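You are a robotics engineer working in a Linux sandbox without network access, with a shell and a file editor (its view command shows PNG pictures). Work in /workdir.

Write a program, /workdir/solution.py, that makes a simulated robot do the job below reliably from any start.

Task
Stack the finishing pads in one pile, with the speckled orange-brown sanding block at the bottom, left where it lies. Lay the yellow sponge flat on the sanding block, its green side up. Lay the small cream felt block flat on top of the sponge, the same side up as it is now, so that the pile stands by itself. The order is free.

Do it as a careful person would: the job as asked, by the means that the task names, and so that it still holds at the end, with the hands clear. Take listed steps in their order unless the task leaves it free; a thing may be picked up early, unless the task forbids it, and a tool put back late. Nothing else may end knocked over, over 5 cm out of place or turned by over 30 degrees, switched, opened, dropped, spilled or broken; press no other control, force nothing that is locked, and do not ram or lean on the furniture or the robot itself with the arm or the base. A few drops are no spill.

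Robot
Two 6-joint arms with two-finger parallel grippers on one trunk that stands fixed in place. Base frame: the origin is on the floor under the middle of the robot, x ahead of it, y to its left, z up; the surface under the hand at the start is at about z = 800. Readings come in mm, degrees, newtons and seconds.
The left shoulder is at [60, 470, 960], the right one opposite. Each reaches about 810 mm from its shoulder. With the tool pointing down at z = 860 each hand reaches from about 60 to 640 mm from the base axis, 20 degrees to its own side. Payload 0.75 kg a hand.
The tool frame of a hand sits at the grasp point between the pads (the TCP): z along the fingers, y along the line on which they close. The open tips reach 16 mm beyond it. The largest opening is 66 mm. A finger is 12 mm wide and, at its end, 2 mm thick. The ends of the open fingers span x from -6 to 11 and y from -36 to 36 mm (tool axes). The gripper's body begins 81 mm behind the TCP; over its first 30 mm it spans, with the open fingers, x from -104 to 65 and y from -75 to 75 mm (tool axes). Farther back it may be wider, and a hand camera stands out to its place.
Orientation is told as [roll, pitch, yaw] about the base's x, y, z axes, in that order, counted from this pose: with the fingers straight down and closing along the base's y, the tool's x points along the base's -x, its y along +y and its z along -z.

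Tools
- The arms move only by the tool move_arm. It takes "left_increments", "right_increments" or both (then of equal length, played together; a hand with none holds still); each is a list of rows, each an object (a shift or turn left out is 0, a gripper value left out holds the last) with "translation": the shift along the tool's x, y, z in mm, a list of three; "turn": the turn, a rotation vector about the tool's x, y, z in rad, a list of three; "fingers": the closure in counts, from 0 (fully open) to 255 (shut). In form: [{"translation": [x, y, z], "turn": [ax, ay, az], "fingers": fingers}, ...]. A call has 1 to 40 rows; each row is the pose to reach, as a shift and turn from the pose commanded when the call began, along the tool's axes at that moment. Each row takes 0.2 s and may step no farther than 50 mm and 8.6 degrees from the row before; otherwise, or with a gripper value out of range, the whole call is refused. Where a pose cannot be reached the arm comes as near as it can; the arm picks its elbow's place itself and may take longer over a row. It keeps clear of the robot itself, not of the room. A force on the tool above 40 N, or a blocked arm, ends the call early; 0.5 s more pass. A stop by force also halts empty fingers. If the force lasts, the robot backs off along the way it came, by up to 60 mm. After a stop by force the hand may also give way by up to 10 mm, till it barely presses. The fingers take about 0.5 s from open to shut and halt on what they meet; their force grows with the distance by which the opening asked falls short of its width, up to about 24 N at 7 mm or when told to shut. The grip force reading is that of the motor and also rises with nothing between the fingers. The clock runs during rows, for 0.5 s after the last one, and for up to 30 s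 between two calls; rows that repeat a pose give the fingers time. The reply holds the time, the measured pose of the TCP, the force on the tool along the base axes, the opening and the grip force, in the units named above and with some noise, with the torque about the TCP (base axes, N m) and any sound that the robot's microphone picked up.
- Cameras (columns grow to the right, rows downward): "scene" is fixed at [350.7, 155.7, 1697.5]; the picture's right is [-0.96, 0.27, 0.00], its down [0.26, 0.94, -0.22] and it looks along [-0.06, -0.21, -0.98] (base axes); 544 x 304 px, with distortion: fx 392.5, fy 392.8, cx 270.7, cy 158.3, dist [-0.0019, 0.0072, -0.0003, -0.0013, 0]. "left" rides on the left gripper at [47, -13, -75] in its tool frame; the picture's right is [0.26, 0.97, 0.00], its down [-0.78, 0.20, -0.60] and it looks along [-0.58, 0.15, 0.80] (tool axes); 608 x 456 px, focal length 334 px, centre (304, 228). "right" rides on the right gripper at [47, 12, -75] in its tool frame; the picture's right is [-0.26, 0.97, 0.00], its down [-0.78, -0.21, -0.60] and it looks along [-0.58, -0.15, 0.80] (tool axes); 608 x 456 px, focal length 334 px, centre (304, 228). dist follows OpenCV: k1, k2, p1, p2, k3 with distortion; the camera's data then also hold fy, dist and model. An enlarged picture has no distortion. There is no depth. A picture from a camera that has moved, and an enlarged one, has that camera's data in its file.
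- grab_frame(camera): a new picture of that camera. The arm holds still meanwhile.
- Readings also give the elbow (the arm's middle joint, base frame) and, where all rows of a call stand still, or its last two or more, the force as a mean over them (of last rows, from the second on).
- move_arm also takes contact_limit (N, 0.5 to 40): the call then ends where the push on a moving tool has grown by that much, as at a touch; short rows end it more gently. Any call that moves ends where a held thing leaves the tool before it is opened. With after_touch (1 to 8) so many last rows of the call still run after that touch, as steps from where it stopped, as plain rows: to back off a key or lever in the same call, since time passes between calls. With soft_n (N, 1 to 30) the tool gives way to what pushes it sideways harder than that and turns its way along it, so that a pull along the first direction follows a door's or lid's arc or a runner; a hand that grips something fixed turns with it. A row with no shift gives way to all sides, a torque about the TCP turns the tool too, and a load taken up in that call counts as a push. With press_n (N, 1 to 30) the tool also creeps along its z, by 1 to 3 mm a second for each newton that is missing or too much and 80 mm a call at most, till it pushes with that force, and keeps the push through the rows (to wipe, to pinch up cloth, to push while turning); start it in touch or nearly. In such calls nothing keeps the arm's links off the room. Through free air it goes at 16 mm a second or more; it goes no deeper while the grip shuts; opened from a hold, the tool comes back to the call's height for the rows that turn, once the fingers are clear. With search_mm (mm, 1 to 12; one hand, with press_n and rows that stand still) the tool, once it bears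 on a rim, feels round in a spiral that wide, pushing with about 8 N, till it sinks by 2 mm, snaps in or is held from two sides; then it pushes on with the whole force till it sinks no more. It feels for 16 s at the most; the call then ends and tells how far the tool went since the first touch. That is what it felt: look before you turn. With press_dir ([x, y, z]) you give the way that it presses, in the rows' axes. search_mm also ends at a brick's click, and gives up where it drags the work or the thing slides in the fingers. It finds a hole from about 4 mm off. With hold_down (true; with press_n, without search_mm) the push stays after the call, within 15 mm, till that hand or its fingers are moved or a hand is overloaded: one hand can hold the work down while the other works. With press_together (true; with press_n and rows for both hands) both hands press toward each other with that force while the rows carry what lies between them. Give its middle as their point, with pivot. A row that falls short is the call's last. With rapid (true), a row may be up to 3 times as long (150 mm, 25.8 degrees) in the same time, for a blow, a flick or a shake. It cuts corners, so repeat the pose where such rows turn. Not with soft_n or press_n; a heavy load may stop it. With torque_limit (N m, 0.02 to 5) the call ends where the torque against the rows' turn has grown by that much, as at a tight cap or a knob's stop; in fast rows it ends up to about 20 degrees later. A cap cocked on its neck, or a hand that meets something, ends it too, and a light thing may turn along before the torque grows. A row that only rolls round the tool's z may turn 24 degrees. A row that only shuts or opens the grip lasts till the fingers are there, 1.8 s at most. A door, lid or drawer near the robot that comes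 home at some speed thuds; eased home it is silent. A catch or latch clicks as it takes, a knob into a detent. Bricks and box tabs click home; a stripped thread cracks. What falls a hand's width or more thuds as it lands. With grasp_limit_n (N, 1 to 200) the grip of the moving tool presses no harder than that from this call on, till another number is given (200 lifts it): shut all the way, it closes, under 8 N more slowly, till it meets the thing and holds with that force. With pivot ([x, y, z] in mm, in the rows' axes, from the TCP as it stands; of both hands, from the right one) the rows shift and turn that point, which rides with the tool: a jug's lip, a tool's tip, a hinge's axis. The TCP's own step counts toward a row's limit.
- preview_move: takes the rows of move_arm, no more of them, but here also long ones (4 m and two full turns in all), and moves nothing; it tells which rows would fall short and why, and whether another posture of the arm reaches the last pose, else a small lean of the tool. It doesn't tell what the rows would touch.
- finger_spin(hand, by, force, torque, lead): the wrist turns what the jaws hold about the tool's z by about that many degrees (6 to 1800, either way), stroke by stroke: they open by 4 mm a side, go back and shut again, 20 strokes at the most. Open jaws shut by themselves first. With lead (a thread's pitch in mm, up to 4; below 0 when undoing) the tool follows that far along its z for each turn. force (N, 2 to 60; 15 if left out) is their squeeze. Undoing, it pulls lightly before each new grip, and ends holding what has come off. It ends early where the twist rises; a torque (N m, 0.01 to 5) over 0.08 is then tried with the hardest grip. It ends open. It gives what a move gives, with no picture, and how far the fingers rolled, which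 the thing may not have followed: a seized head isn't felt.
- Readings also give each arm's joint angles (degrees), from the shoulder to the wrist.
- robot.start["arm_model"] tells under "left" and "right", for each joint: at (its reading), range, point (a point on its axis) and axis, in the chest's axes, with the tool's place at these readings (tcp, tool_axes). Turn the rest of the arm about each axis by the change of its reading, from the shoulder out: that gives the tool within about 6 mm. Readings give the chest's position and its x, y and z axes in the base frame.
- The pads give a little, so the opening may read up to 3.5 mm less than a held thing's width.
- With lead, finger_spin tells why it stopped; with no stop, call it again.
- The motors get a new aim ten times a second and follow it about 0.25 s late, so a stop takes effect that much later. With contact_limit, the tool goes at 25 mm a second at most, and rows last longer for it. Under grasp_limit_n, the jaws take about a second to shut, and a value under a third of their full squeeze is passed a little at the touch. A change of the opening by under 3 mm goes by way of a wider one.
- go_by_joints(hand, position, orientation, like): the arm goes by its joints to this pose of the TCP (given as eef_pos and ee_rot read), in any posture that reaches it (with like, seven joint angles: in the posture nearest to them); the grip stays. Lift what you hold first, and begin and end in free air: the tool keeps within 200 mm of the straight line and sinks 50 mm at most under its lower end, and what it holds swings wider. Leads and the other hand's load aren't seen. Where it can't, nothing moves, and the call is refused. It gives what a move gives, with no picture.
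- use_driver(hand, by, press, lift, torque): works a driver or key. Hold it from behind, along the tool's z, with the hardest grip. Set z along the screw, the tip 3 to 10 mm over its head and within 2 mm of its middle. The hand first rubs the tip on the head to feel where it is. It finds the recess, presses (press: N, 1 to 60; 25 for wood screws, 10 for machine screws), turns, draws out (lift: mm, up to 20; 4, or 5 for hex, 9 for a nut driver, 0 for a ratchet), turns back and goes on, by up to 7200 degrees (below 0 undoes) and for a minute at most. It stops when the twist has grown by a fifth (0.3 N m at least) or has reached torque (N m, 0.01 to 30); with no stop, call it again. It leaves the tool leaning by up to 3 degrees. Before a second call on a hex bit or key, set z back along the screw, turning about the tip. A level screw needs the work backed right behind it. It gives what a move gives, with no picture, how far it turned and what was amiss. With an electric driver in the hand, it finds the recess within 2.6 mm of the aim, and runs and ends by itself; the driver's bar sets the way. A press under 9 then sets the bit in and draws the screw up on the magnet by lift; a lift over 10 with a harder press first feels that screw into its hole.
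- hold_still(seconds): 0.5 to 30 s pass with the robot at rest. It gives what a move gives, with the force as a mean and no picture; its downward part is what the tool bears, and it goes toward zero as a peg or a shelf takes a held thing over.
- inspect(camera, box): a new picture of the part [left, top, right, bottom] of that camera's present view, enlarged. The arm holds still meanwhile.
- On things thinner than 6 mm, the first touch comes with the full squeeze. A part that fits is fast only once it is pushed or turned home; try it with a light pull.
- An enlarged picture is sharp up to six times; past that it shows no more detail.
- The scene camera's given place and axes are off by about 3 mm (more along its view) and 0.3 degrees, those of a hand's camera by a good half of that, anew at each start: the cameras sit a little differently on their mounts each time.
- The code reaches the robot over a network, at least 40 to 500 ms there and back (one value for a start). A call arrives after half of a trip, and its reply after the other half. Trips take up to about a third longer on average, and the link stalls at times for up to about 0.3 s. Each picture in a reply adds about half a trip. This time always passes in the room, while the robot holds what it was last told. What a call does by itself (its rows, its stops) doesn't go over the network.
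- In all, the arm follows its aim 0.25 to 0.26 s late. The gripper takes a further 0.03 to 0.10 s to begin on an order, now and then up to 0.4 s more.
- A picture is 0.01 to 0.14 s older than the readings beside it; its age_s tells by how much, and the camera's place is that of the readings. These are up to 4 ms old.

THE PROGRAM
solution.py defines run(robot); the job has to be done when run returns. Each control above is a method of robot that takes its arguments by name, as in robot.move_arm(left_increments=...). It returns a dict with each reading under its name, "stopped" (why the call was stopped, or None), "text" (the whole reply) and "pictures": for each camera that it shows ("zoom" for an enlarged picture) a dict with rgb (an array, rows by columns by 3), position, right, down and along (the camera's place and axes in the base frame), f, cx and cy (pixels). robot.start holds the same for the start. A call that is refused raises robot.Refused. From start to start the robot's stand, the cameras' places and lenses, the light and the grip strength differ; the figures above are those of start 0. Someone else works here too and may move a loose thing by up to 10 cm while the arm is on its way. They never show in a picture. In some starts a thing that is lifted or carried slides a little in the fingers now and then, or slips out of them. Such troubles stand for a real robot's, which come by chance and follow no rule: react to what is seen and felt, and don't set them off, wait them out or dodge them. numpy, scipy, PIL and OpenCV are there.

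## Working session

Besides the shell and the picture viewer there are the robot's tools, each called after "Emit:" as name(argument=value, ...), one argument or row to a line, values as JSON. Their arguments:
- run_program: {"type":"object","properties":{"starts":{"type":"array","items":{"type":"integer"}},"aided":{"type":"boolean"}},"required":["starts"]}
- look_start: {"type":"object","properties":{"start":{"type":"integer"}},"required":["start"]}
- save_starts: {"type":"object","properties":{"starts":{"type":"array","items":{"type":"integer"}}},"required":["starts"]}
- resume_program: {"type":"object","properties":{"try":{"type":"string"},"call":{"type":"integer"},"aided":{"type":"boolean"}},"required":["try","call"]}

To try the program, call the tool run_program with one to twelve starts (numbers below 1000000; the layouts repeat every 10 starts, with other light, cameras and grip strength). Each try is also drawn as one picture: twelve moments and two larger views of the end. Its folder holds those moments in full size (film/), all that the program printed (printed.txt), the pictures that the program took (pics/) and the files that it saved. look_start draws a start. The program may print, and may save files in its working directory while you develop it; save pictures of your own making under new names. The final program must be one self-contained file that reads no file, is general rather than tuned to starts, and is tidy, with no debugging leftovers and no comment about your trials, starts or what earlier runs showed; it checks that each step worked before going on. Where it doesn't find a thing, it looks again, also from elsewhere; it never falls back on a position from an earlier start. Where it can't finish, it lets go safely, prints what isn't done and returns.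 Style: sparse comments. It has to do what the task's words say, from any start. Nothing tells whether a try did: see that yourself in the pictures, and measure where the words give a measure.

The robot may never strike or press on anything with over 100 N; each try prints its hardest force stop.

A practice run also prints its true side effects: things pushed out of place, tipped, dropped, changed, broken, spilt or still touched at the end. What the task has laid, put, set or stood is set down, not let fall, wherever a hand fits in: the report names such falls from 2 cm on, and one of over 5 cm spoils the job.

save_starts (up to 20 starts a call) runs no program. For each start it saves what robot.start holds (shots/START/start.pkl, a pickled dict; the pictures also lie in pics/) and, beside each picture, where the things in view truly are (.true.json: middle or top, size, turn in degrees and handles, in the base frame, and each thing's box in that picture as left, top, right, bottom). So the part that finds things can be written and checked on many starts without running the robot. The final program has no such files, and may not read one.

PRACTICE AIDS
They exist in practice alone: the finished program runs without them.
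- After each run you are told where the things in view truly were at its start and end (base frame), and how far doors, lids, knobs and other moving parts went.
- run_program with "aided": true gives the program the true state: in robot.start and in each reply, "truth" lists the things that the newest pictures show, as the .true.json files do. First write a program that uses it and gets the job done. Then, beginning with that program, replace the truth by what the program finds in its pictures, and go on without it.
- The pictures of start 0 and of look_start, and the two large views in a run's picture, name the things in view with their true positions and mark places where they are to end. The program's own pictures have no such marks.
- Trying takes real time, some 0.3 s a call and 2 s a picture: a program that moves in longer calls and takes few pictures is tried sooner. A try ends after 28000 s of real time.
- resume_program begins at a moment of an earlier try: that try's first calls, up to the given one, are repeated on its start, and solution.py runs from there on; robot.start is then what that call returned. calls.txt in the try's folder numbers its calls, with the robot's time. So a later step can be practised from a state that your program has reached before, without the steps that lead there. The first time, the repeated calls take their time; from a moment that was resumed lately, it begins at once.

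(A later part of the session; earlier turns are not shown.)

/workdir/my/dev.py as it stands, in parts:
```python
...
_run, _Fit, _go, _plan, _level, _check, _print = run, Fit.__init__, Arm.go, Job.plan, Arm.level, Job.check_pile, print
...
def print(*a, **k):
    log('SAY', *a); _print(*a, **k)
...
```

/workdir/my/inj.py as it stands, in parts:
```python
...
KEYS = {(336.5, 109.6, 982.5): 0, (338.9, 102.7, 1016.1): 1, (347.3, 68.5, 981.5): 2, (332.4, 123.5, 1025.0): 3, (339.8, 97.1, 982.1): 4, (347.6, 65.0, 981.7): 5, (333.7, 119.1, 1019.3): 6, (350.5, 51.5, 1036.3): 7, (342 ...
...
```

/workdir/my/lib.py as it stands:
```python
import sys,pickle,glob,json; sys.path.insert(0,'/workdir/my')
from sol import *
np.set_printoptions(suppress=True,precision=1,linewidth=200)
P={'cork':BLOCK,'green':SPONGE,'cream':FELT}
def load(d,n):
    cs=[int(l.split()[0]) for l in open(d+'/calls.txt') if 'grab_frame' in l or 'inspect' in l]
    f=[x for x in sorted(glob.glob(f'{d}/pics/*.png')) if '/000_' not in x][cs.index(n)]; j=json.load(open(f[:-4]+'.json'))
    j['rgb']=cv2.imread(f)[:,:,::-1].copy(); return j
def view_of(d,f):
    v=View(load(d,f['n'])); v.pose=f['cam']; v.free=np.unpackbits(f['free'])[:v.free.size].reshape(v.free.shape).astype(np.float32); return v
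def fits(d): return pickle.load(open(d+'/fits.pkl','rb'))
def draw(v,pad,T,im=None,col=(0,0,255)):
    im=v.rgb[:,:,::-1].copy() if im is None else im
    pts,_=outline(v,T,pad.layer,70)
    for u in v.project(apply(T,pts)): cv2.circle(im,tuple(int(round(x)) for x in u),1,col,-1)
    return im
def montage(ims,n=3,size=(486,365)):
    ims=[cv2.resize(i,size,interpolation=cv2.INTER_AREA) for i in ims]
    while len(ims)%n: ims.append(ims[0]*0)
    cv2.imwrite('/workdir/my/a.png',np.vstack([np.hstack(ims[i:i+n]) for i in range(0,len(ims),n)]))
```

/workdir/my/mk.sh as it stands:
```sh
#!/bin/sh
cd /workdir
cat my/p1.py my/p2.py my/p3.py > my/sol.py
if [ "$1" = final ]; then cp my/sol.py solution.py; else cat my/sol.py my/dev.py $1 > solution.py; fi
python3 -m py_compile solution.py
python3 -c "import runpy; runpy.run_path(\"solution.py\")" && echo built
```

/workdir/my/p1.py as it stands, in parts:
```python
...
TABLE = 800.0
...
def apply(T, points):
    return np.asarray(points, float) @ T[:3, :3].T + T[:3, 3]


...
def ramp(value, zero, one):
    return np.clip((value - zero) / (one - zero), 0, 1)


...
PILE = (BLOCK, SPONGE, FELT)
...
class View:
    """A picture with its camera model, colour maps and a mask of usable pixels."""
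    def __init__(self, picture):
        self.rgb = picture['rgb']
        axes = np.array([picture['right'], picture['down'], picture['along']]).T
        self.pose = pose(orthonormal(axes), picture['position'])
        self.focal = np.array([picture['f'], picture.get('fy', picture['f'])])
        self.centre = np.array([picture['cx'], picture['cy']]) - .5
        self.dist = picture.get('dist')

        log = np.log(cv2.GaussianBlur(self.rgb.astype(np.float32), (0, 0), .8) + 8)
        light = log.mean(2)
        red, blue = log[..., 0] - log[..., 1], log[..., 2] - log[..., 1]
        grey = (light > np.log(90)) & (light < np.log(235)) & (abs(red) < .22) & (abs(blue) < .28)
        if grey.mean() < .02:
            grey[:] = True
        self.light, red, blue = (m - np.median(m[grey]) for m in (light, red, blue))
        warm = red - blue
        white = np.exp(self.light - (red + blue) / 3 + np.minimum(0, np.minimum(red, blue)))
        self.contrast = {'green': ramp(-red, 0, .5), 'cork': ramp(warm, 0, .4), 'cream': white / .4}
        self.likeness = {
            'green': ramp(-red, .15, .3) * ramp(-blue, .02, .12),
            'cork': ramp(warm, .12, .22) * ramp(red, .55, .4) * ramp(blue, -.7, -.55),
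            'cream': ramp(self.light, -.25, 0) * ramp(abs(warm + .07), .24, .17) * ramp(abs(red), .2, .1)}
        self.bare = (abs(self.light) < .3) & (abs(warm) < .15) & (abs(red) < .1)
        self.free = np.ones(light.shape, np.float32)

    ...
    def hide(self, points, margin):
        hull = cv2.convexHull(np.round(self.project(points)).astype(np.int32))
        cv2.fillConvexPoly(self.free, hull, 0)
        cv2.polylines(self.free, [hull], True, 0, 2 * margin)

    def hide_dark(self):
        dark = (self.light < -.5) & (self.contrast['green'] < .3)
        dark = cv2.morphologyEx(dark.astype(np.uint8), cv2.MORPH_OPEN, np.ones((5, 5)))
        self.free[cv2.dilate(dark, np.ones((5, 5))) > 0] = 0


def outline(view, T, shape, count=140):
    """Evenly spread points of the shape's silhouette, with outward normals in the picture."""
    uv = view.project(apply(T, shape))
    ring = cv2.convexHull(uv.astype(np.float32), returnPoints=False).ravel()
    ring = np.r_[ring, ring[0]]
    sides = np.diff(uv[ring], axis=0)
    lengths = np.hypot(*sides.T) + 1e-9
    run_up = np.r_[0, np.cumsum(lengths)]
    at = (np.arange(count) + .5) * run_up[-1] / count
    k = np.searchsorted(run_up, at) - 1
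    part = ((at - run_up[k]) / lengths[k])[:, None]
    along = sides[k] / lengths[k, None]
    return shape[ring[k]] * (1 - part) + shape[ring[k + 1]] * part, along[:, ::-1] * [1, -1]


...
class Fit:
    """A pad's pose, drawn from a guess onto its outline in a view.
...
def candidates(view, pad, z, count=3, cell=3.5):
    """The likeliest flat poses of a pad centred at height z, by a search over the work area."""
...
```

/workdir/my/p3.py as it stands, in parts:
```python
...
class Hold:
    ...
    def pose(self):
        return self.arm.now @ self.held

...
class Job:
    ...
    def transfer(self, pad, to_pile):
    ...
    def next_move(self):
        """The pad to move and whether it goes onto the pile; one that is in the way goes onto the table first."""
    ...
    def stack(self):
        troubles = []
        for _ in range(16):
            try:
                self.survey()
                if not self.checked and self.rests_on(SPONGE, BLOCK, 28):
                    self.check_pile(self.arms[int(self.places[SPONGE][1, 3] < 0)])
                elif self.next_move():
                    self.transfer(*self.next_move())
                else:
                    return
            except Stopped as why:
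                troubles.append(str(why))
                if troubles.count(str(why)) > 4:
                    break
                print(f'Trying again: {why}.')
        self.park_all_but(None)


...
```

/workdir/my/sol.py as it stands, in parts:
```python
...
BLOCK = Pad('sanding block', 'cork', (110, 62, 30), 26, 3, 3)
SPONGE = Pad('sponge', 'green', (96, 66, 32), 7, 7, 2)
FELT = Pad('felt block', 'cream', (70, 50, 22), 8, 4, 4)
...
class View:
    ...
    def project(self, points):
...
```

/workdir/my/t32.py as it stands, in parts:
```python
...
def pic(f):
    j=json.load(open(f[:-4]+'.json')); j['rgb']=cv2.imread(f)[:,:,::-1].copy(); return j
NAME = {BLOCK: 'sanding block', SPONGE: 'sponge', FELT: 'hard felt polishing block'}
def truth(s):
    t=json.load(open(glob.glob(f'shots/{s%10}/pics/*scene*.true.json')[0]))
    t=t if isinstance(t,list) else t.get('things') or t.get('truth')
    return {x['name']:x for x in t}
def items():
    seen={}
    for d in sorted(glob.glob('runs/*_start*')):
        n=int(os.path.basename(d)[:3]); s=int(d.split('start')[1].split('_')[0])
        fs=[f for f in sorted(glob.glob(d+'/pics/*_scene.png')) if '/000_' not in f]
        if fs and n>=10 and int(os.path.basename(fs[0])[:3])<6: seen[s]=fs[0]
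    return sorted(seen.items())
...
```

```bash
cd /workdir && cp my/p1.py my/p1_v20.py && cp my/p3.py my/p3_v20.py && python3 - <<'EOF'
s=open('my/p1.py').read()
old=s[s.index("    def hide_dark(self):"):s.index("def outline(")]
new='''    def hide_dark(self):
        """Mask large dark things such as the arms, but not the small shadows beside the pads."""
        dark = (self.light < -.5) & (self.contrast['green'] < .3)
        dark = cv2.morphologyEx(dark.astype(np.uint8), cv2.MORPH_OPEN, np.ones((5, 5)))
        _, labels, stats, _ = cv2.connectedComponentsWithStats(dark)
        dark[stats[labels, cv2.CC_STAT_AREA] < 1200] = 0
        self.free[cv2.dilate(dark, np.ones((5, 5))) > 0] = 0


'''
open('my/p1.py','w').write(s.replace(old,new))
s=open('my/p3.py').read()
old='''                elif self.next_move():
                    self.transfer(*self.next_move())
                else:
                    return
'''
new='''                if not self.next_move():
                    break
                self.transfer(*self.next_move())
'''
assert old in s
s=s.replace(old,new).replace("for _ in range(16):","for _ in range(14):")
open('my/p3.py','w').write(s)
EOF
my/mk.sh
cat > my/t33.py <<'EOF'
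from t32 import *
def rated(v,pad):
    r=[]
    for score,g in candidates(v,pad,TABLE+pad.height/2):
        f=Fit(v,pad,g,(6, 6, .3, .3, .3, 6), (4, 3, 2, 2))
        if f.match>.55 and f.colour>.6 and f.seen>.25: r.append((score*f.match*f.colour*f.seen**.5,f))
    return sorted(r,key=lambda p:-p[0])
def job(a):
    s,f,gam=a; p=pic(f)
    if gam!=1:
        m=np.median(p['rgb']); p['rgb']=np.clip(m*(p['rgb']/m)**gam,0,255).astype(np.uint8)
    v=View(p); v.hide_dark(); t=truth(s); out=[]
    for pad in PILE[::-1]:
        r=[x for x in rated(v,pad) if x[1].seen>.7]
        c=np.array(t[NAME[pad]]['centre'][:2])
        good=[x for x in r if norm(x[1].pose[:2,3]-c)<16]; bad=[x for x in r if norm(x[1].pose[:2,3]-c)>=16]
        out.append((s,gam,pad.colour,good[0][0] if good else 0,bad[0][0] if bad else 0,good[0][1].seen if good else 0,good[0][1].match if good else 0))
        if good: v.hide(apply(good[0][1].pose,pad.body),1)
    return out
if __name__=='__main__':
    I=[(s,f,g) for g in (1,1.25,.8) for s,f in items()]
    with Pool(2) as p: R=sum(p.map(job,I),[])
    for g in (1,1.25,.8):
      for c in ('cream','green','cork'):
        X=[r for r in R if r[2]==c and r[1]==g]
        w=min(X,key=lambda r:r[3]-r[4])
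        print(g,c,'min true %.2f max false %.2f min seen %.2f min match %.2f'%(min(r[3] for r in X),max(r[4] for r in X),min(r[5] for r in X),min(r[6] for r in X)),'worst',w[0],'%.2f vs %.2f'%(w[3],w[4]),'wrong',[r[0] for r in X if r[3]<=r[4]])
EOF
time python3 my/t33.py
```

```text
built
1 cream min true 0.83 max false 0.61 min seen 0.99 min match 0.98 worst 3542 0.83 vs 0.61 wrong []
1 green min true 0.45 max false 0.00 min seen 1.00 min match 0.94 worst 13 0.45 vs 0.00 wrong []
1 cork min true 0.43 max false 0.39 min seen 1.00 min match 0.76 worst 12 0.67 vs 0.38 wrong []
1.25 cream min true 0.00 max false 0.59 min seen 0.00 min match 0.00 worst 118 0.00 vs 0.00 wrong [118]
1.25 green min true 0.58 max false 0.00 min seen 1.00 min match 0.95 worst 13 0.58 vs 0.00 wrong []
1.25 cork min true 0.00 max false 0.41 min seen 0.00 min match 0.00 worst 9 0.00 vs 0.00 wrong [9]
0.8 cream min true 0.68 max false 0.60 min seen 0.99 min match 0.98 worst 3542 0.68 vs 0.60 wrong []
0.8 green min true 0.33 max false 0.00 min seen 1.00 min match 0.95 worst 13 0.33 vs 0.00 wrong []
0.8 cork min true 0.30 max false 0.32 min seen 1.00 min match 0.82 worst 8 0.52 vs 0.26 wrong []
real	4m29.426s
user	8m41.028s
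sys	0m1.225s
```

```bash
cd /workdir && cat > my/t34.py <<'EOF'
from t32 import *
I=dict(items()); ims=[]
for s,pad in ((118,FELT),(9,BLOCK)):
  for gam in (1,1.12,1.25):
    p=pic(I[s]); m=np.median(p['rgb']); p['rgb']=np.clip(m*(p['rgb']/m)**gam,0,255).astype(np.uint8)
    v=View(p); v.hide_dark(); c=truth(s)[NAME[pad]]['centre']
    print(s,gam,c)
    for score,g in candidates(v,pad,TABLE+pad.height/2):
        f=Fit(v,pad,g,(6, 6, .3, .3, .3, 6), (4, 3, 2, 2)); print('   %.2f'%score,f.pose[:2,3],'m%.2f c%.2f s%.2f'%(f.match,f.colour,f.seen))
    u=v.project(np.array(c,float)+(0,0,12)).round().astype(int); px=v.rgb[u[1]-3:u[1]+4,u[0]-5:u[0]+6].reshape(-1,3).mean(0); print('   pad',px,'median',np.median(v.rgb.reshape(-1,3),0))
    if gam!=1.12:
        ims+= [v.rgb[:,:,::-1].copy(),(np.dstack([v.likeness[pad.colour],np.clip(v.contrast[pad.colour]/2,0,1),v.free*.2])*255).astype(np.uint8)]
montage(ims,4,(408,228))
EOF
python3 my/t34.py
```

```text
118 1 [435.0, 130.0, 811.0]
   0.94 [435.4 131.6] m1.00 c1.00 s1.00
   0.66 [ 594.2 -492.1] m0.61 c0.94 s0.64
   0.52 [ 592.7 -337.5] m0.59 c0.93 s1.00
   pad [254.2 252.7 227.4] median [144. 135. 113.]
118 1.12 [435.0, 130.0, 811.0]
   0.90 [435.5 131.7] m1.00 c1.00 s1.00
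   0.66 [ 594.2 -491.8] m0.64 c0.94 s0.60
   0.64 [ 592.7 -337.5] m0.60 c0.98 s1.00
   pad [255. 255. 243.] median [146. 135. 111.]
118 1.25 [435.0, 130.0, 811.0]
   0.68 [ 593.6 -495.7] m0.72 c0.95 s0.64
   0.61 [ 593.1 -334.5] m0.53 c0.99 s0.95
   0.56 [ 594.3 -488.4] m0.69 c0.93 s0.59
   pad [255. 255. 255.] median [148. 136. 109.]
9 1 [435.0, 0.0, 815.0]
   0.57 [429.3  -3.5] m0.76 c1.00 s1.00
   pad [249.5 221.6 154.2] median [143. 140. 127.]
9 1.12 [435.0, 0.0, 815.0]
   0.51 [429.9  -2.9] m0.58 c0.98 s1.00
   pad [253.4 234.1 156.2] median [143. 140. 125.]
9 1.25 [435.0, 0.0, 815.0]
   0.39 [430.3  -2.4] m0.53 c0.92 s1.00
   pad [254.5 243.9 158.9] median [144. 141. 124.]
```

View /workdir/my/a.png

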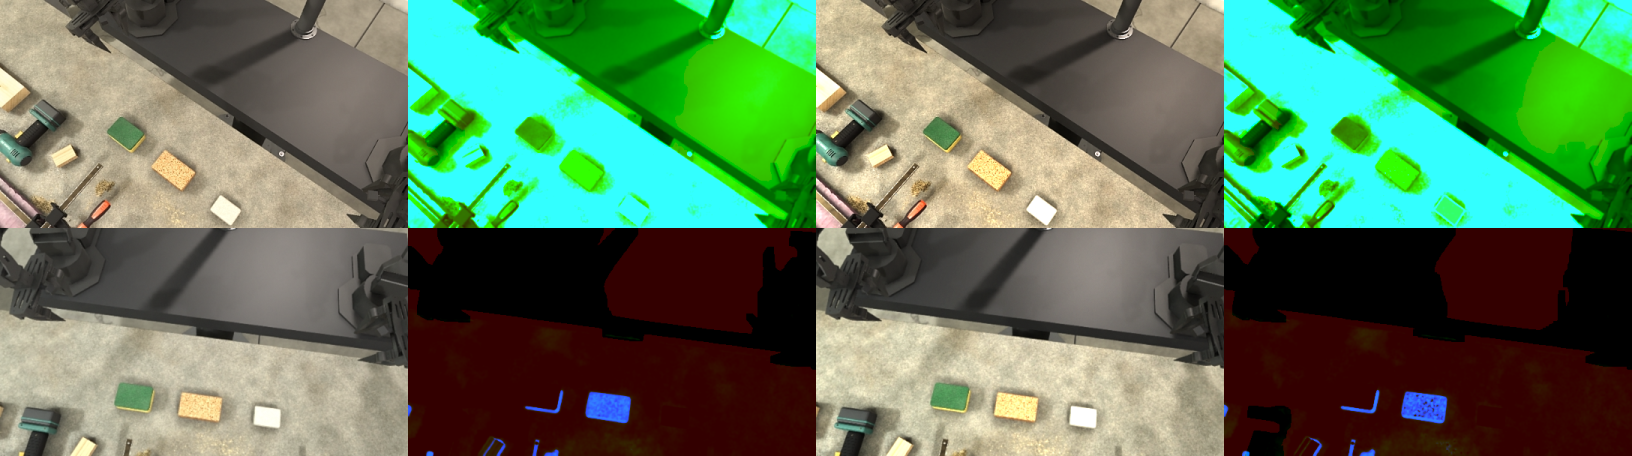

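```bash
cd /workdir && python3 - <<'EOF'
s=open('my/p1.py').read()
old='''            'cream': ramp(self.light, -.25, 0) * ramp(abs(warm + .07), .24, .17) * ramp(abs(red), .2, .1)}
'''
new='''            'cream': np.maximum(pale, ramp(np.float32(self.rgb.min(2)), 235, 250))}
'''
assert old in s
s=s.replace(old,new)
old='''        self.contrast = {'green\''''
new='''        pale = ramp(self.light, -.25, 0) * ramp(abs(warm + .07), .24, .17) * ramp(abs(red), .2, .1)
'''+old
assert s.count(old)==1
s=s.replace(old,new)
open('my/p1.py','w').write(s)
EOF
my/mk.sh; sed -i 's/for g in (1,1.25,.8)/for g in (1,1.25)/g' my/t33.py; time python3 my/t33.py; cat my/inj.py
```

```text
built
1 cream min true 0.83 max false 0.61 min seen 0.99 min match 0.98 worst 3542 0.83 vs 0.61 wrong []
1 green min true 0.45 max false 0.00 min seen 1.00 min match 0.94 worst 13 0.45 vs 0.00 wrong []
1 cork min true 0.43 max false 0.39 min seen 1.00 min match 0.76 worst 12 0.67 vs 0.38 wrong []
1.25 cream min true 0.72 max false 0.59 min seen 0.98 min match 0.99 worst 3542 0.72 vs 0.59 wrong []
1.25 green min true 0.58 max false 0.00 min seen 1.00 min match 0.95 worst 13 0.58 vs 0.00 wrong []
1.25 cork min true 0.00 max false 0.41 min seen 0.00 min match 0.00 worst 9 0.00 vs 0.00 wrong [9]


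# ---- fault injection (development only)
KEYS = {(336.5, 109.6, 982.5): 0, (338.9, 102.7, 1016.1): 1, (347.3, 68.5, 981.5): 2, (332.4, 123.5, 1025.0): 3, (339.8, 97.1, 982.1): 4, (347.6, 65.0, 981.7): 5, (333.7, 119.1, 1019.3): 6, (350.5, 51.5, 1036.3): 7, (342.8, 88.4, 1004.1): 8, (281.8, 68.7, 1058.1): 9, (272.6, 99.4, 1063.5): 10, (345.3, 77.3, 981.7): 11, (345.2, 76.4, 981.8): 12, (341.0, 96.5, 1007.5): 13, (277.7, 84.5, 1071.0): 14, (352.0, 36.2, 980.9): 15, (346.4, 74.6, 1013.4): 16, (281.2, 71.4, 1059.2): 17, (283.2, 62.3, 1072.4): 18, (330.5, 128.2, 1030.9): 19}

PLAN = {0: ('drop', SPONGE, .86), 1: ('drop', SPONGE, .62), 2: ('drop', FELT, .5), 3: ('move', FELT, (0, 95, 0)), 4: ('move', FELT, (-30, 40, 80)),
        5: ('move', SPONGE, (40, -60, 40)), 6: ('short', SPONGE, 0), 7: ('drop', FELT, .72), 8: ('stop', FELT, 0), 9: ('drop', SPONGE, .5),
        10: ('drop', FELT, .85), 11: ('move', SPONGE, (-50, 40, -50)), 12: ('aim', SPONGE, 0), 13: ('move', FELT, (90, -30, -45)), 14: ('move', SPONGE, (60, 0, 90)),
        15: ('drop', FELT, .25), 16: ('drop', SPONGE, .72), 17: ('aim', FELT, 0), 18: ('drop', FELT, .62), 19: ('drop', SPONGE, .3)}
_aim, _transfer, _run2, _lower, _pick = Hold.aim, Job.transfer, run, Hold.lower, Hold.pick_up
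FAULT = [None]
def aim(self, target, below):
    f = FAULT[0]; arm, pad = self.arm, self.pad
    if f and f[0] == 'drop' and f[1] is pad:
        FAULT[0] = None; here = self.pose; p = here[:3, 3] + f[2] * (target - here)[:3, 3]
        self.carry(flat(*p, yaw_of(here)), target[2, 3] + 12); log('INJECT drop'); arm.grip(0)
        if pad is SPONGE: self.move(self.pose @ flat(14), step=8)
        arm.grip(GRASPS[pad][0].closure); raise Stopped('injected drop')
    if f and f[0] == 'aim' and f[1] is pad:
        FAULT[0] = None; log('INJECT aim'); below = flat(40, 20) @ below; target = flat(40, 20) @ target
    return _aim(self, target, below)
def transfer(self, pad, to_pile):
    f = FAULT[0]
    if f and f[0] == 'move' and f[1] is pad:
        FAULT[0] = None; old = self.places[pad]; spot = flat(f[2][0], f[2][1]) @ old @ flat(yaw=np.radians(f[2][2]))
        self.free_spots = lambda pad: [spot]
        _transfer(self, pad, False); del self.free_spots; log('INJECT moved')
        for arm in self.arms: arm.park()
        self.places[pad] = old
    if f and f[0] == 'map':
        FAULT[0] = None; log('INJECT map'); self.places[f[1]] = flat(*f[2][:2]) @ self.places[f[1]]
    if f and f[0] == 'short' and f[1] is pad:
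        FAULT[0] = None; log('INJECT short'); arm = self.arms[pad is SPONGE]
        far = flat(700, 0, 100) @ arm.command; aims = between(arm.command, far, 40, 5)
        arm.send([{'translation': (inv(arm.command) @ T)[:3, 3].tolist()} for T in aims], aims[-1])
    _transfer(self, pad, to_pile)
def lower(self, target):
    f = FAULT[0]
    if f and f[0] == 'hit' and f[1] is self.pad:
        FAULT[0] = None; log('INJECT hit'); target = flat(z=-11) @ target
    return _lower(self, target)
def pick(self, place):
    _pick(self, place); f = FAULT[0]
    if f and f[0] == 'stop' and f[1] is self.pad:
        FAULT[0] = None; log('INJECT stop'); arm = self.arm; aims = between(arm.command, flat(z=-50) @ arm.command, 3, 5)
        move = SPY.move_arm; SPY.move_arm = lambda **kw: move(contact_limit=6, **kw)
        try: arm.send([{'translation': (inv(arm.command) @ T)[:3, 3].tolist()} for T in aims], aims[-1])
        finally: del SPY.move_arm
Hold.aim, Job.transfer, Hold.lower, Hold.pick_up = aim, transfer, lower, pick
def run(robot):
    k = min(KEYS, key=lambda k: norm(np.subtract(k, robot.start['left_eef_pos'])))
    FAULT[0] = PLAN[KEYS[k]]; _print('fault', FAULT[0][0], FAULT[0][1].name, FAULT[0][2]); _run2(robot)
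real	3m0.072s
user	5m47.653s
sys	0m0.905s
```

```bash
cd /workdir && { echo; echo; sed -n '/^KEYS/p' my/inj.py; cat <<'EOF'
BLIND = {0: [BLOCK], 1: [SPONGE], 2: [FELT], 3: [BLOCK, SPONGE, FELT], 4: [BLOCK, SPONGE], 9: [BLOCK]}
_search, _run2, WHO = search, run, []
def search(view, pad, *a):
    return [] if view.dist is not None and pad in WHO else _search(view, pad, *a)
def run(robot):
    k = min(KEYS, key=lambda k: norm(np.subtract(k, robot.start['left_eef_pos'])))
    WHO.extend(BLIND[KEYS[k]]); _print('blind', [p.name for p in WHO]); _run2(robot)
EOF
} > my/inj2.py && my/mk.sh my/inj2.py
```

```text
built
```

Emit:
run_program(
  starts=[0,1,2,3,4,9],
  aided=true,
)

```text
start 0: the program ran to its end; ended at 143 s after 83 calls; force stops 0; side effects: none; picture: runs/022_start0/film.png
truly, at the start (base frame, mm): sponge middle [435.0, -180.0, 816.0]; sanding block middle [435.0, 0.0, 815.0], turned -90.0 degrees; hard felt polishing block middle [435.0, 180.0, 811.0], turned -90.0 degrees; left long clamp screw handle middle [651.0, 232.0, 852.0], turned to 0.0 degrees (shut -3888.0, open 216.0); right long clamp screw handle middle [656.0, -77.0, 852.0], turned to -0.0 degrees (shut -3024.0, open 1080.0); left long clamp clutch tab middle [689.0, 267.0, 853.0], turned to -0.0 degrees (shut 0.0, open 9.0); pine scrap middle [590.0, -280.0, 809.0], turned -20.0 degrees; battery pack middle [525.0, -406.0, 826.0], turned -90.0 degrees; left long clamp sliding jaw middle [704.0, 284.0, 853.0], slid to 876.5 (shut 68.0, open 1000.0)
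truly, at the end (base frame, mm): sponge middle [439.0, 0.0, 846.0]; sanding block middle [435.0, 0.0, 815.0], turned -90.0 degrees; hard felt polishing block middle [441.0, 0.0, 873.0], turned -91.0 degrees; battery pack middle [525.0, -406.0, 826.0], turned -90.0 degrees; pine scrap middle [590.0, -280.0, 809.0], turned -20.0 degrees; driver trigger middle [624.0, -422.0, 826.0], slid to -0.0 (shut 0.0, open 8.0); cordless driver middle [618.0, -410.0, 826.0], turned -90.0 degrees; left long clamp screw handle middle [651.0, 232.0, 852.0], turned to 0.0 degrees (shut -3888.0, open 216.0); pine block with screws middle [555.0, -650.0, 819.0], turned -90.0 degrees; driver chuck middle [665.0, -491.0, 826.0], turned to 0.0 degrees (shut 0.0, open 360.0)
truly, parts that move: left long clamp screw handle turns from -3888 (shut) to 216 (open) degrees: 0 at the start, 0 to 0 on the way, 0 at the end; right long clamp screw handle turns from -3024 (shut) to 1080 (open) degrees: -0 at the start, -0 to -0 on the way, -0 at the end; left long clamp clutch tab turns from 0 (shut) to 9 (open) degrees: -0 at the start, -0 to -0 on the way, -0 at the end; left long clamp sliding jaw slides from 68 (shut) to 1000 (open) mm: 876.5 at the start, 876.5 to 876.5 on the way, 876.5 at the end; driver trigger slides from 0 (shut) to 8 (open) mm: -0 at the start, -0 to -0 on the way, -0 at the end; driver chuck turns from 0 (shut) to 360 (open) degrees: 0 at the start, 0 to 0 on the way, 0 at the end; right long clamp clutch tab turns from 0 (shut) to 9 (open) degrees: -0 at the start, -0 to -0 on the way, -0 at the end; right long clamp sliding jaw slides from 68 (shut) to 1000 (open) mm: 871.4 at the start, 871.4 to 871.4 on the way, 871.4 at the end
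blind ['sanding block']
Trying again: the sanding block does not lie in the pile.
The pile stands.

start 1: the program ran to its end; ended at 134 s after 80 calls; force stops 0; side effects: none; picture: runs/022_start1/film.png
truly, at the start (base frame, mm): sponge middle [485.0, -230.0, 816.0]; sanding block middle [485.0, -50.0, 815.0], turned -90.0 degrees; hard felt polishing block middle [485.0, 130.0, 811.0], turned -90.0 degrees; battery pack middle [575.0, -456.0, 826.0], turned -90.0 degrees; pine scrap middle [640.0, -330.0, 809.0], turned -20.0 degrees; left long clamp screw handle middle [701.0, 182.0, 852.0], turned to 0.0 degrees (shut -3888.0, open 216.0); right long clamp screw handle middle [706.0, -127.0, 852.0], turned to -0.0 degrees (shut -3024.0, open 1080.0); left long clamp clutch tab middle [739.0, 217.0, 853.0], turned to -0.0 degrees (shut 0.0, open 9.0)
truly, at the end (base frame, mm): sponge middle [485.0, -51.0, 846.0]; sanding block middle [485.0, -50.0, 815.0], turned -90.0 degrees; hard felt polishing block middle [485.0, -49.0, 873.0], turned -83.0 degrees; battery pack middle [575.0, -456.0, 826.0], turned -90.0 degrees; pine scrap middle [640.0, -330.0, 809.0], turned -20.0 degrees
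truly, parts that move: left long clamp screw handle turns from -3888 (shut) to 216 (open) degrees: 0 at the start, 0 to 0 on the way, 0 at the end; right long clamp screw handle turns from -3024 (shut) to 1080 (open) degrees: -0 at the start, -0 to -0 on the way, -0 at the end; left long clamp clutch tab turns from 0 (shut) to 9 (open) degrees: -0 at the start, -0 to -0 on the way, -0 at the end; driver trigger slides from 0 (shut) to 8 (open) mm: -0 at the start, -0 to -0 on the way, -0 at the end; left long clamp sliding jaw slides from 68 (shut) to 1000 (open) mm: 876.5 at the start, 876.5 to 876.5 on the way, 876.5 at the end; left long clamp swivel pad slides from -27 (shut) to 2 (open) mm: 0 at the start, 0 to 0 on the way, 0 at the end; jig right wing cam turns from 0 (shut) to 80 (open) degrees: 0 at the start, 0 to 0 on the way, 0 at the end; right long clamp clutch tab turns from 0 (shut) to 9 (open) degrees: -0 at the start, -0 to -0 on the way, -0 at the end
blind ['sponge']
The pile stands.

start 2: the program ran to its end; ended at 410 s after 218 calls; force stops 0; side effects: none; picture: runs/022_start2/film.png
truly, at the start (base frame, mm): sponge middle [435.0, -230.0, 816.0]; sanding block middle [435.0, -50.0, 815.0], turned -90.0 degrees; hard felt polishing block middle [435.0, 130.0, 811.0], turned -90.0 degrees; battery pack middle [525.0, -456.0, 826.0], turned -90.0 degrees; pine scrap middle [590.0, -330.0, 809.0], turned -20.0 degrees; cordless driver middle [618.0, -460.0, 826.0], turned -90.0 degrees; driver trigger middle [624.0, -472.0, 826.0], slid to -0.0 (shut 0.0, open 8.0); right long clamp screw handle middle [656.0, -127.0, 852.0], turned to -0.0 degrees (shut -3024.0, open 1080.0); right long clamp clutch tab middle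 [700.0, -177.0, 853.0], turned to -0.0 degrees (shut 0.0, open 9.0); right long clamp sliding jaw middle [715.0, -192.0, 853.0], slid to 871.4 (shut 68.0, open 1000.0); left long clamp screw handle middle [651.0, 182.0, 852.0], turned to 0.0 degrees (shut -3888.0, open 216.0); near cross clamp sliding jaw middle [779.0, -228.0, 837.0], slid to 458.2 (shut 68.0, open 1000.0); left long clamp clutch tab middle [689.0, 217.0, 853.0], turned to -0.0 degrees (shut 0.0, open 9.0); near cross clamp clutch tab middle [795.0, -243.0, 837.0], turned to -0.0 degrees (shut 0.0, open 9.0); right long clamp swivel pad middle [762.0, -135.0, 852.0], slid to -0.0 (shut -21.0, open 8.0); left long clamp sliding jaw middle [704.0, 234.0, 853.0], slid to 876.5 (shut 68.0, open 1000.0)
truly, at the end (base frame, mm): sponge middle [434.0, -50.0, 846.0]; sanding block middle [435.0, -50.0, 815.0], turned -90.0 degrees; hard felt polishing block middle [435.0, -48.0, 873.0], turned -90.0 degrees; pine scrap middle [590.0, -330.0, 809.0], turned -20.0 degrees; left long clamp screw handle middle [651.0, 182.0, 852.0], turned to 0.0 degrees (shut -3888.0, open 216.0)
truly, parts that move: driver trigger slides from 0 (shut) to 8 (open) mm: -0 at the start, -0 to -0 on the way, -0 at the end; right long clamp screw handle turns from -3024 (shut) to 1080 (open) degrees: -0 at the start, -0 to -0 on the way, -0 at the end; right long clamp clutch tab turns from 0 (shut) to 9 (open) degrees: -0 at the start, -0 to -0 on the way, -0 at the end; right long clamp sliding jaw slides from 68 (shut) to 1000 (open) mm: 871.4 at the start, 871.4 to 871.4 on the way, 871.4 at the end; left long clamp screw handle turns from -3888 (shut) to 216 (open) degrees: 0 at the start, 0 to 0 on the way, 0 at the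 end; near cross clamp sliding jaw slides from 68 (shut) to 1000 (open) mm: 458.2 at the start, 458.2 to 458.2 on the way, 458.2 at the end; left long clamp clutch tab turns from 0 (shut) to 9 (open) degrees: -0 at the start, -0 to -0 on the way, -0 at the end; near cross clamp clutch tab turns from 0 (shut) to 9 (open) degrees: -0 at the start, -0 to -0 on the way, -0 at the end
blind ['felt block']
Trying again: the sponge is not in sight.
Trying again: the sponge is not in sight.
Trying again: the sponge is not in sight.
Trying again: the sponge is not in sight.
Not done: the sponge is not known to lie on the sanding block.
Not done: the felt block is not known to lie on the sponge.

start 3: the program ran to its end; ended at 630 s after 294 calls; force stops 0; side effects: none; picture: runs/022_start3/film.png
truly, at the start (base frame, mm): sponge middle [435.0, -180.0, 816.0]; sanding block middle [435.0, 0.0, 815.0], turned -90.0 degrees; hard felt polishing block middle [435.0, 180.0, 811.0], turned -90.0 degrees; left long clamp screw handle middle [651.0, 232.0, 852.0], turned to 0.0 degrees (shut -3888.0, open 216.0); pine scrap middle [590.0, -280.0, 809.0], turned -20.0 degrees; battery pack middle [525.0, -406.0, 826.0], turned -90.0 degrees; right long clamp screw handle middle [656.0, -77.0, 852.0], turned to -0.0 degrees (shut -3024.0, open 1080.0); left long clamp clutch tab middle [689.0, 267.0, 853.0], turned to -0.0 degrees (shut 0.0, open 9.0); right long clamp clutch tab middle [700.0, -127.0, 853.0], turned to -0.0 degrees (shut 0.0, open 9.0); left long clamp sliding jaw middle [704.0, 284.0, 853.0], slid to 876.5 (shut 68.0, open 1000.0); right long clamp sliding jaw middle [715.0, -142.0, 853.0], slid to 871.4 (shut 68.0, open 1000.0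)
truly, at the end (base frame, mm): sponge middle [434.0, 0.0, 846.0]; sanding block middle [435.0, 0.0, 815.0], turned -90.0 degrees; hard felt polishing block middle [431.0, -2.0, 873.0], turned -91.0 degrees; battery pack middle [525.0, -406.0, 826.0], turned -90.0 degrees; pine scrap middle [590.0, -280.0, 809.0], turned -20.0 degrees; driver trigger middle [624.0, -422.0, 826.0], slid to -0.0 (shut 0.0, open 8.0); cordless driver middle [618.0, -410.0, 826.0], turned -90.0 degrees; left long clamp screw handle middle [651.0, 232.0, 852.0], turned to 0.0 degrees (shut -3888.0, open 216.0); pine block with screws middle [555.0, -650.0, 819.0], turned -90.0 degrees; driver chuck middle [665.0, -491.0, 826.0], turned to 0.0 degrees (shut 0.0, open 360.0)
truly, parts that move: left long clamp screw handle turns from -3888 (shut) to 216 (open) degrees: 0 at the start, 0 to 0 on the way, 0 at the end; right long clamp screw handle turns from -3024 (shut) to 1080 (open) degrees: -0 at the start, -0 to -0 on the way, -0 at the end; left long clamp clutch tab turns from 0 (shut) to 9 (open) degrees: -0 at the start, -0 to -0 on the way, -0 at the end; right long clamp clutch tab turns from 0 (shut) to 9 (open) degrees: -0 at the start, -0 to -0 on the way, -0 at the end; left long clamp sliding jaw slides from 68 (shut) to 1000 (open) mm: 876.5 at the start, 876.5 to 876.5 on the way, 876.5 at the end; right long clamp sliding jaw slides from 68 (shut) to 1000 (open) mm: 871.4 at the start, 871.4 to 871.4 on the way, 871.4 at the end; driver trigger slides from 0 (shut) to 8 (open) mm: -0 at the start, -0 to -0 on the way, -0 at the end; driver chuck turns from 0 (shut) to 360 (open) degrees: 0 at the start, 0 to 0 on the way, 0 at the end
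blind ['sanding block', 'sponge', 'felt block']
Trying again: the sanding block does not lie in the pile.
Trying again: the sponge slips in the fingers.
Trying again: the sponge slips in the fingers.
Trying again: the sponge is not in sight.
Trying again: the sponge is not in sight.
Trying again: the sponge is not in sight.
Trying again: the sponge is not in sight.
Not done: the sponge is not known to lie on the sanding block.
Not done: the felt block is not known to lie on the sponge.

start 4: the program ran to its end; ended at 161 s after 91 calls; force stops 0; side effects: none; picture: runs/022_start4/film.png
truly, at the start (base frame, mm): sponge middle [485.0, -230.0, 816.0]; sanding block middle [485.0, -50.0, 815.0], turned -90.0 degrees; hard felt polishing block middle [485.0, 130.0, 811.0], turned -90.0 degrees; battery pack middle [575.0, -456.0, 826.0], turned -90.0 degrees; pine scrap middle [640.0, -330.0, 809.0], turned -20.0 degrees; cordless driver middle [668.0, -460.0, 826.0], turned -90.0 degrees; driver trigger middle [675.0, -472.0, 826.0], slid to -0.0 (shut 0.0, open 8.0); left long clamp screw handle middle [701.0, 182.0, 852.0], turned to 0.0 degrees (shut -3888.0, open 216.0); right long clamp screw handle middle [706.0, -127.0, 852.0], turned to -0.0 degrees (shut -3024.0, open 1080.0); right long clamp clutch tab middle [750.0, -177.0, 853.0], turned to -0.0 degrees (shut 0.0, open 9.0); brass screw middle [605.0, -640.0, 850.0], turned to 0.0 degrees (shut -1800.0, open 2520.0); right long clamp sliding jaw middle [765.0, -191.0, 853.0], slid to 871.4 (shut 68.0, open 1000.0); driver chuck middle [715.0, -540.0, 826.0], turned to 0.0 degrees (shut 0.0, open 360.0); left long clamp clutch tab middle [739.0, 217.0, 853.0], turned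 to -0.0 degrees (shut 0.0, open 9.0)
truly, at the end (base frame, mm): sponge middle [487.0, -50.0, 846.0]; sanding block middle [485.0, -50.0, 815.0], turned -90.0 degrees; hard felt polishing block middle [490.0, -49.0, 873.0], turned -74.0 degrees; pine scrap middle [640.0, -330.0, 809.0], turned -20.0 degrees
truly, parts that move: driver trigger slides from 0 (shut) to 8 (open) mm: -0 at the start, -0 to -0 on the way, -0 at the end; left long clamp screw handle turns from -3888 (shut) to 216 (open) degrees: 0 at the start, 0 to 0 on the way, 0 at the end; right long clamp screw handle turns from -3024 (shut) to 1080 (open) degrees: -0 at the start, -0 to -0 on the way, -0 at the end; right long clamp clutch tab turns from 0 (shut) to 9 (open) degrees: -0 at the start, -0 to -0 on the way, -0 at the end; brass screw turns from -1800 (shut) to 2520 (open) degrees: 0 at the start, 0 to 0 on the way, 0 at the end; right long clamp sliding jaw slides from 68 (shut) to 1000 (open) mm: 871.4 at the start, 871.4 to 871.4 on the way, 871.4 at the end; driver chuck turns from 0 (shut) to 360 (open) degrees: 0 at the start, 0 to 0 on the way, 0 at the end; left long clamp clutch tab turns from 0 (shut) to 9 (open) degrees: -0 at the start, -0 to -0 on the way, -0 at the end
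blind ['sanding block', 'sponge']
The pile stands.

start 9: the program ran to its end; ended at 125 s after 74 calls; force stops 0; side effects: none; picture: runs/022_start9/film.png
truly, at the start (base frame, mm): sponge middle [435.0, -180.0, 816.0]; sanding block middle [435.0, 0.0, 815.0], turned -90.0 degrees; hard felt polishing block middle [435.0, 180.0, 811.0], turned -90.0 degrees; battery pack middle [525.0, -406.0, 826.0], turned -90.0 degrees; pine scrap middle [590.0, -280.0, 809.0], turned -20.0 degrees; right long clamp screw handle middle [656.0, -77.0, 852.0], turned to -0.0 degrees (shut -3024.0, open 1080.0); cordless driver middle [618.0, -410.0, 826.0], turned -90.0 degrees; driver trigger middle [624.0, -422.0, 826.0], slid to -0.0 (shut 0.0, open 8.0); right long clamp clutch tab middle [700.0, -127.0, 853.0], turned to -0.0 degrees (shut 0.0, open 9.0); right long clamp sliding jaw middle [715.0, -142.0, 853.0], slid to 871.4 (shut 68.0, open 1000.0)
truly, at the end (base frame, mm): sponge middle [439.0, -1.0, 846.0]; sanding block middle [435.0, 0.0, 815.0], turned -90.0 degrees; hard felt polishing block middle [439.0, 2.0, 873.0], turned -90.0 degrees; battery pack middle [525.0, -406.0, 826.0], turned -90.0 degrees; pine scrap middle [590.0, -280.0, 809.0], turned -20.0 degrees; driver trigger middle [624.0, -422.0, 826.0], slid to -0.0 (shut 0.0, open 8.0); cordless driver middle [618.0, -410.0, 826.0], turned -90.0 degrees; pine block with screws middle [555.0, -650.0, 819.0], turned -90.0 degrees
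truly, parts that move: right long clamp screw handle turns from -3024 (shut) to 1080 (open) degrees: -0 at the start, -0 to -0 on the way, -0 at the end; driver trigger slides from 0 (shut) to 8 (open) mm: -0 at the start, -0 to -0 on the way, -0 at the end; right long clamp clutch tab turns from 0 (shut) to 9 (open) degrees: -0 at the start, -0 to -0 on the way, -0 at the end; right long clamp sliding jaw slides from 68 (shut) to 1000 (open) mm: 871.4 at the start, 871.4 to 871.4 on the way, 871.4 at the end; left long clamp screw handle turns from -3888 (shut) to 216 (open) degrees: 0 at the start, 0 to 0 on the way, 0 at the end; left long clamp clutch tab turns from 0 (shut) to 9 (open) degrees: -0 at the start, -0 to -0 on the way, -0 at the end; near cross clamp sliding jaw slides from 68 (shut) to 1000 (open) mm: 458.2 at the start, 458.2 to 458.2 on the way, 458.2 at the end; right long clamp swivel pad slides from -21 (shut) to 8 (open) mm: -0 at the start, -0 to -0 on the way, -0 at the end
blind ['sanding block']
Trying again: the sanding block does not lie in the pile.
The pile stands.
```

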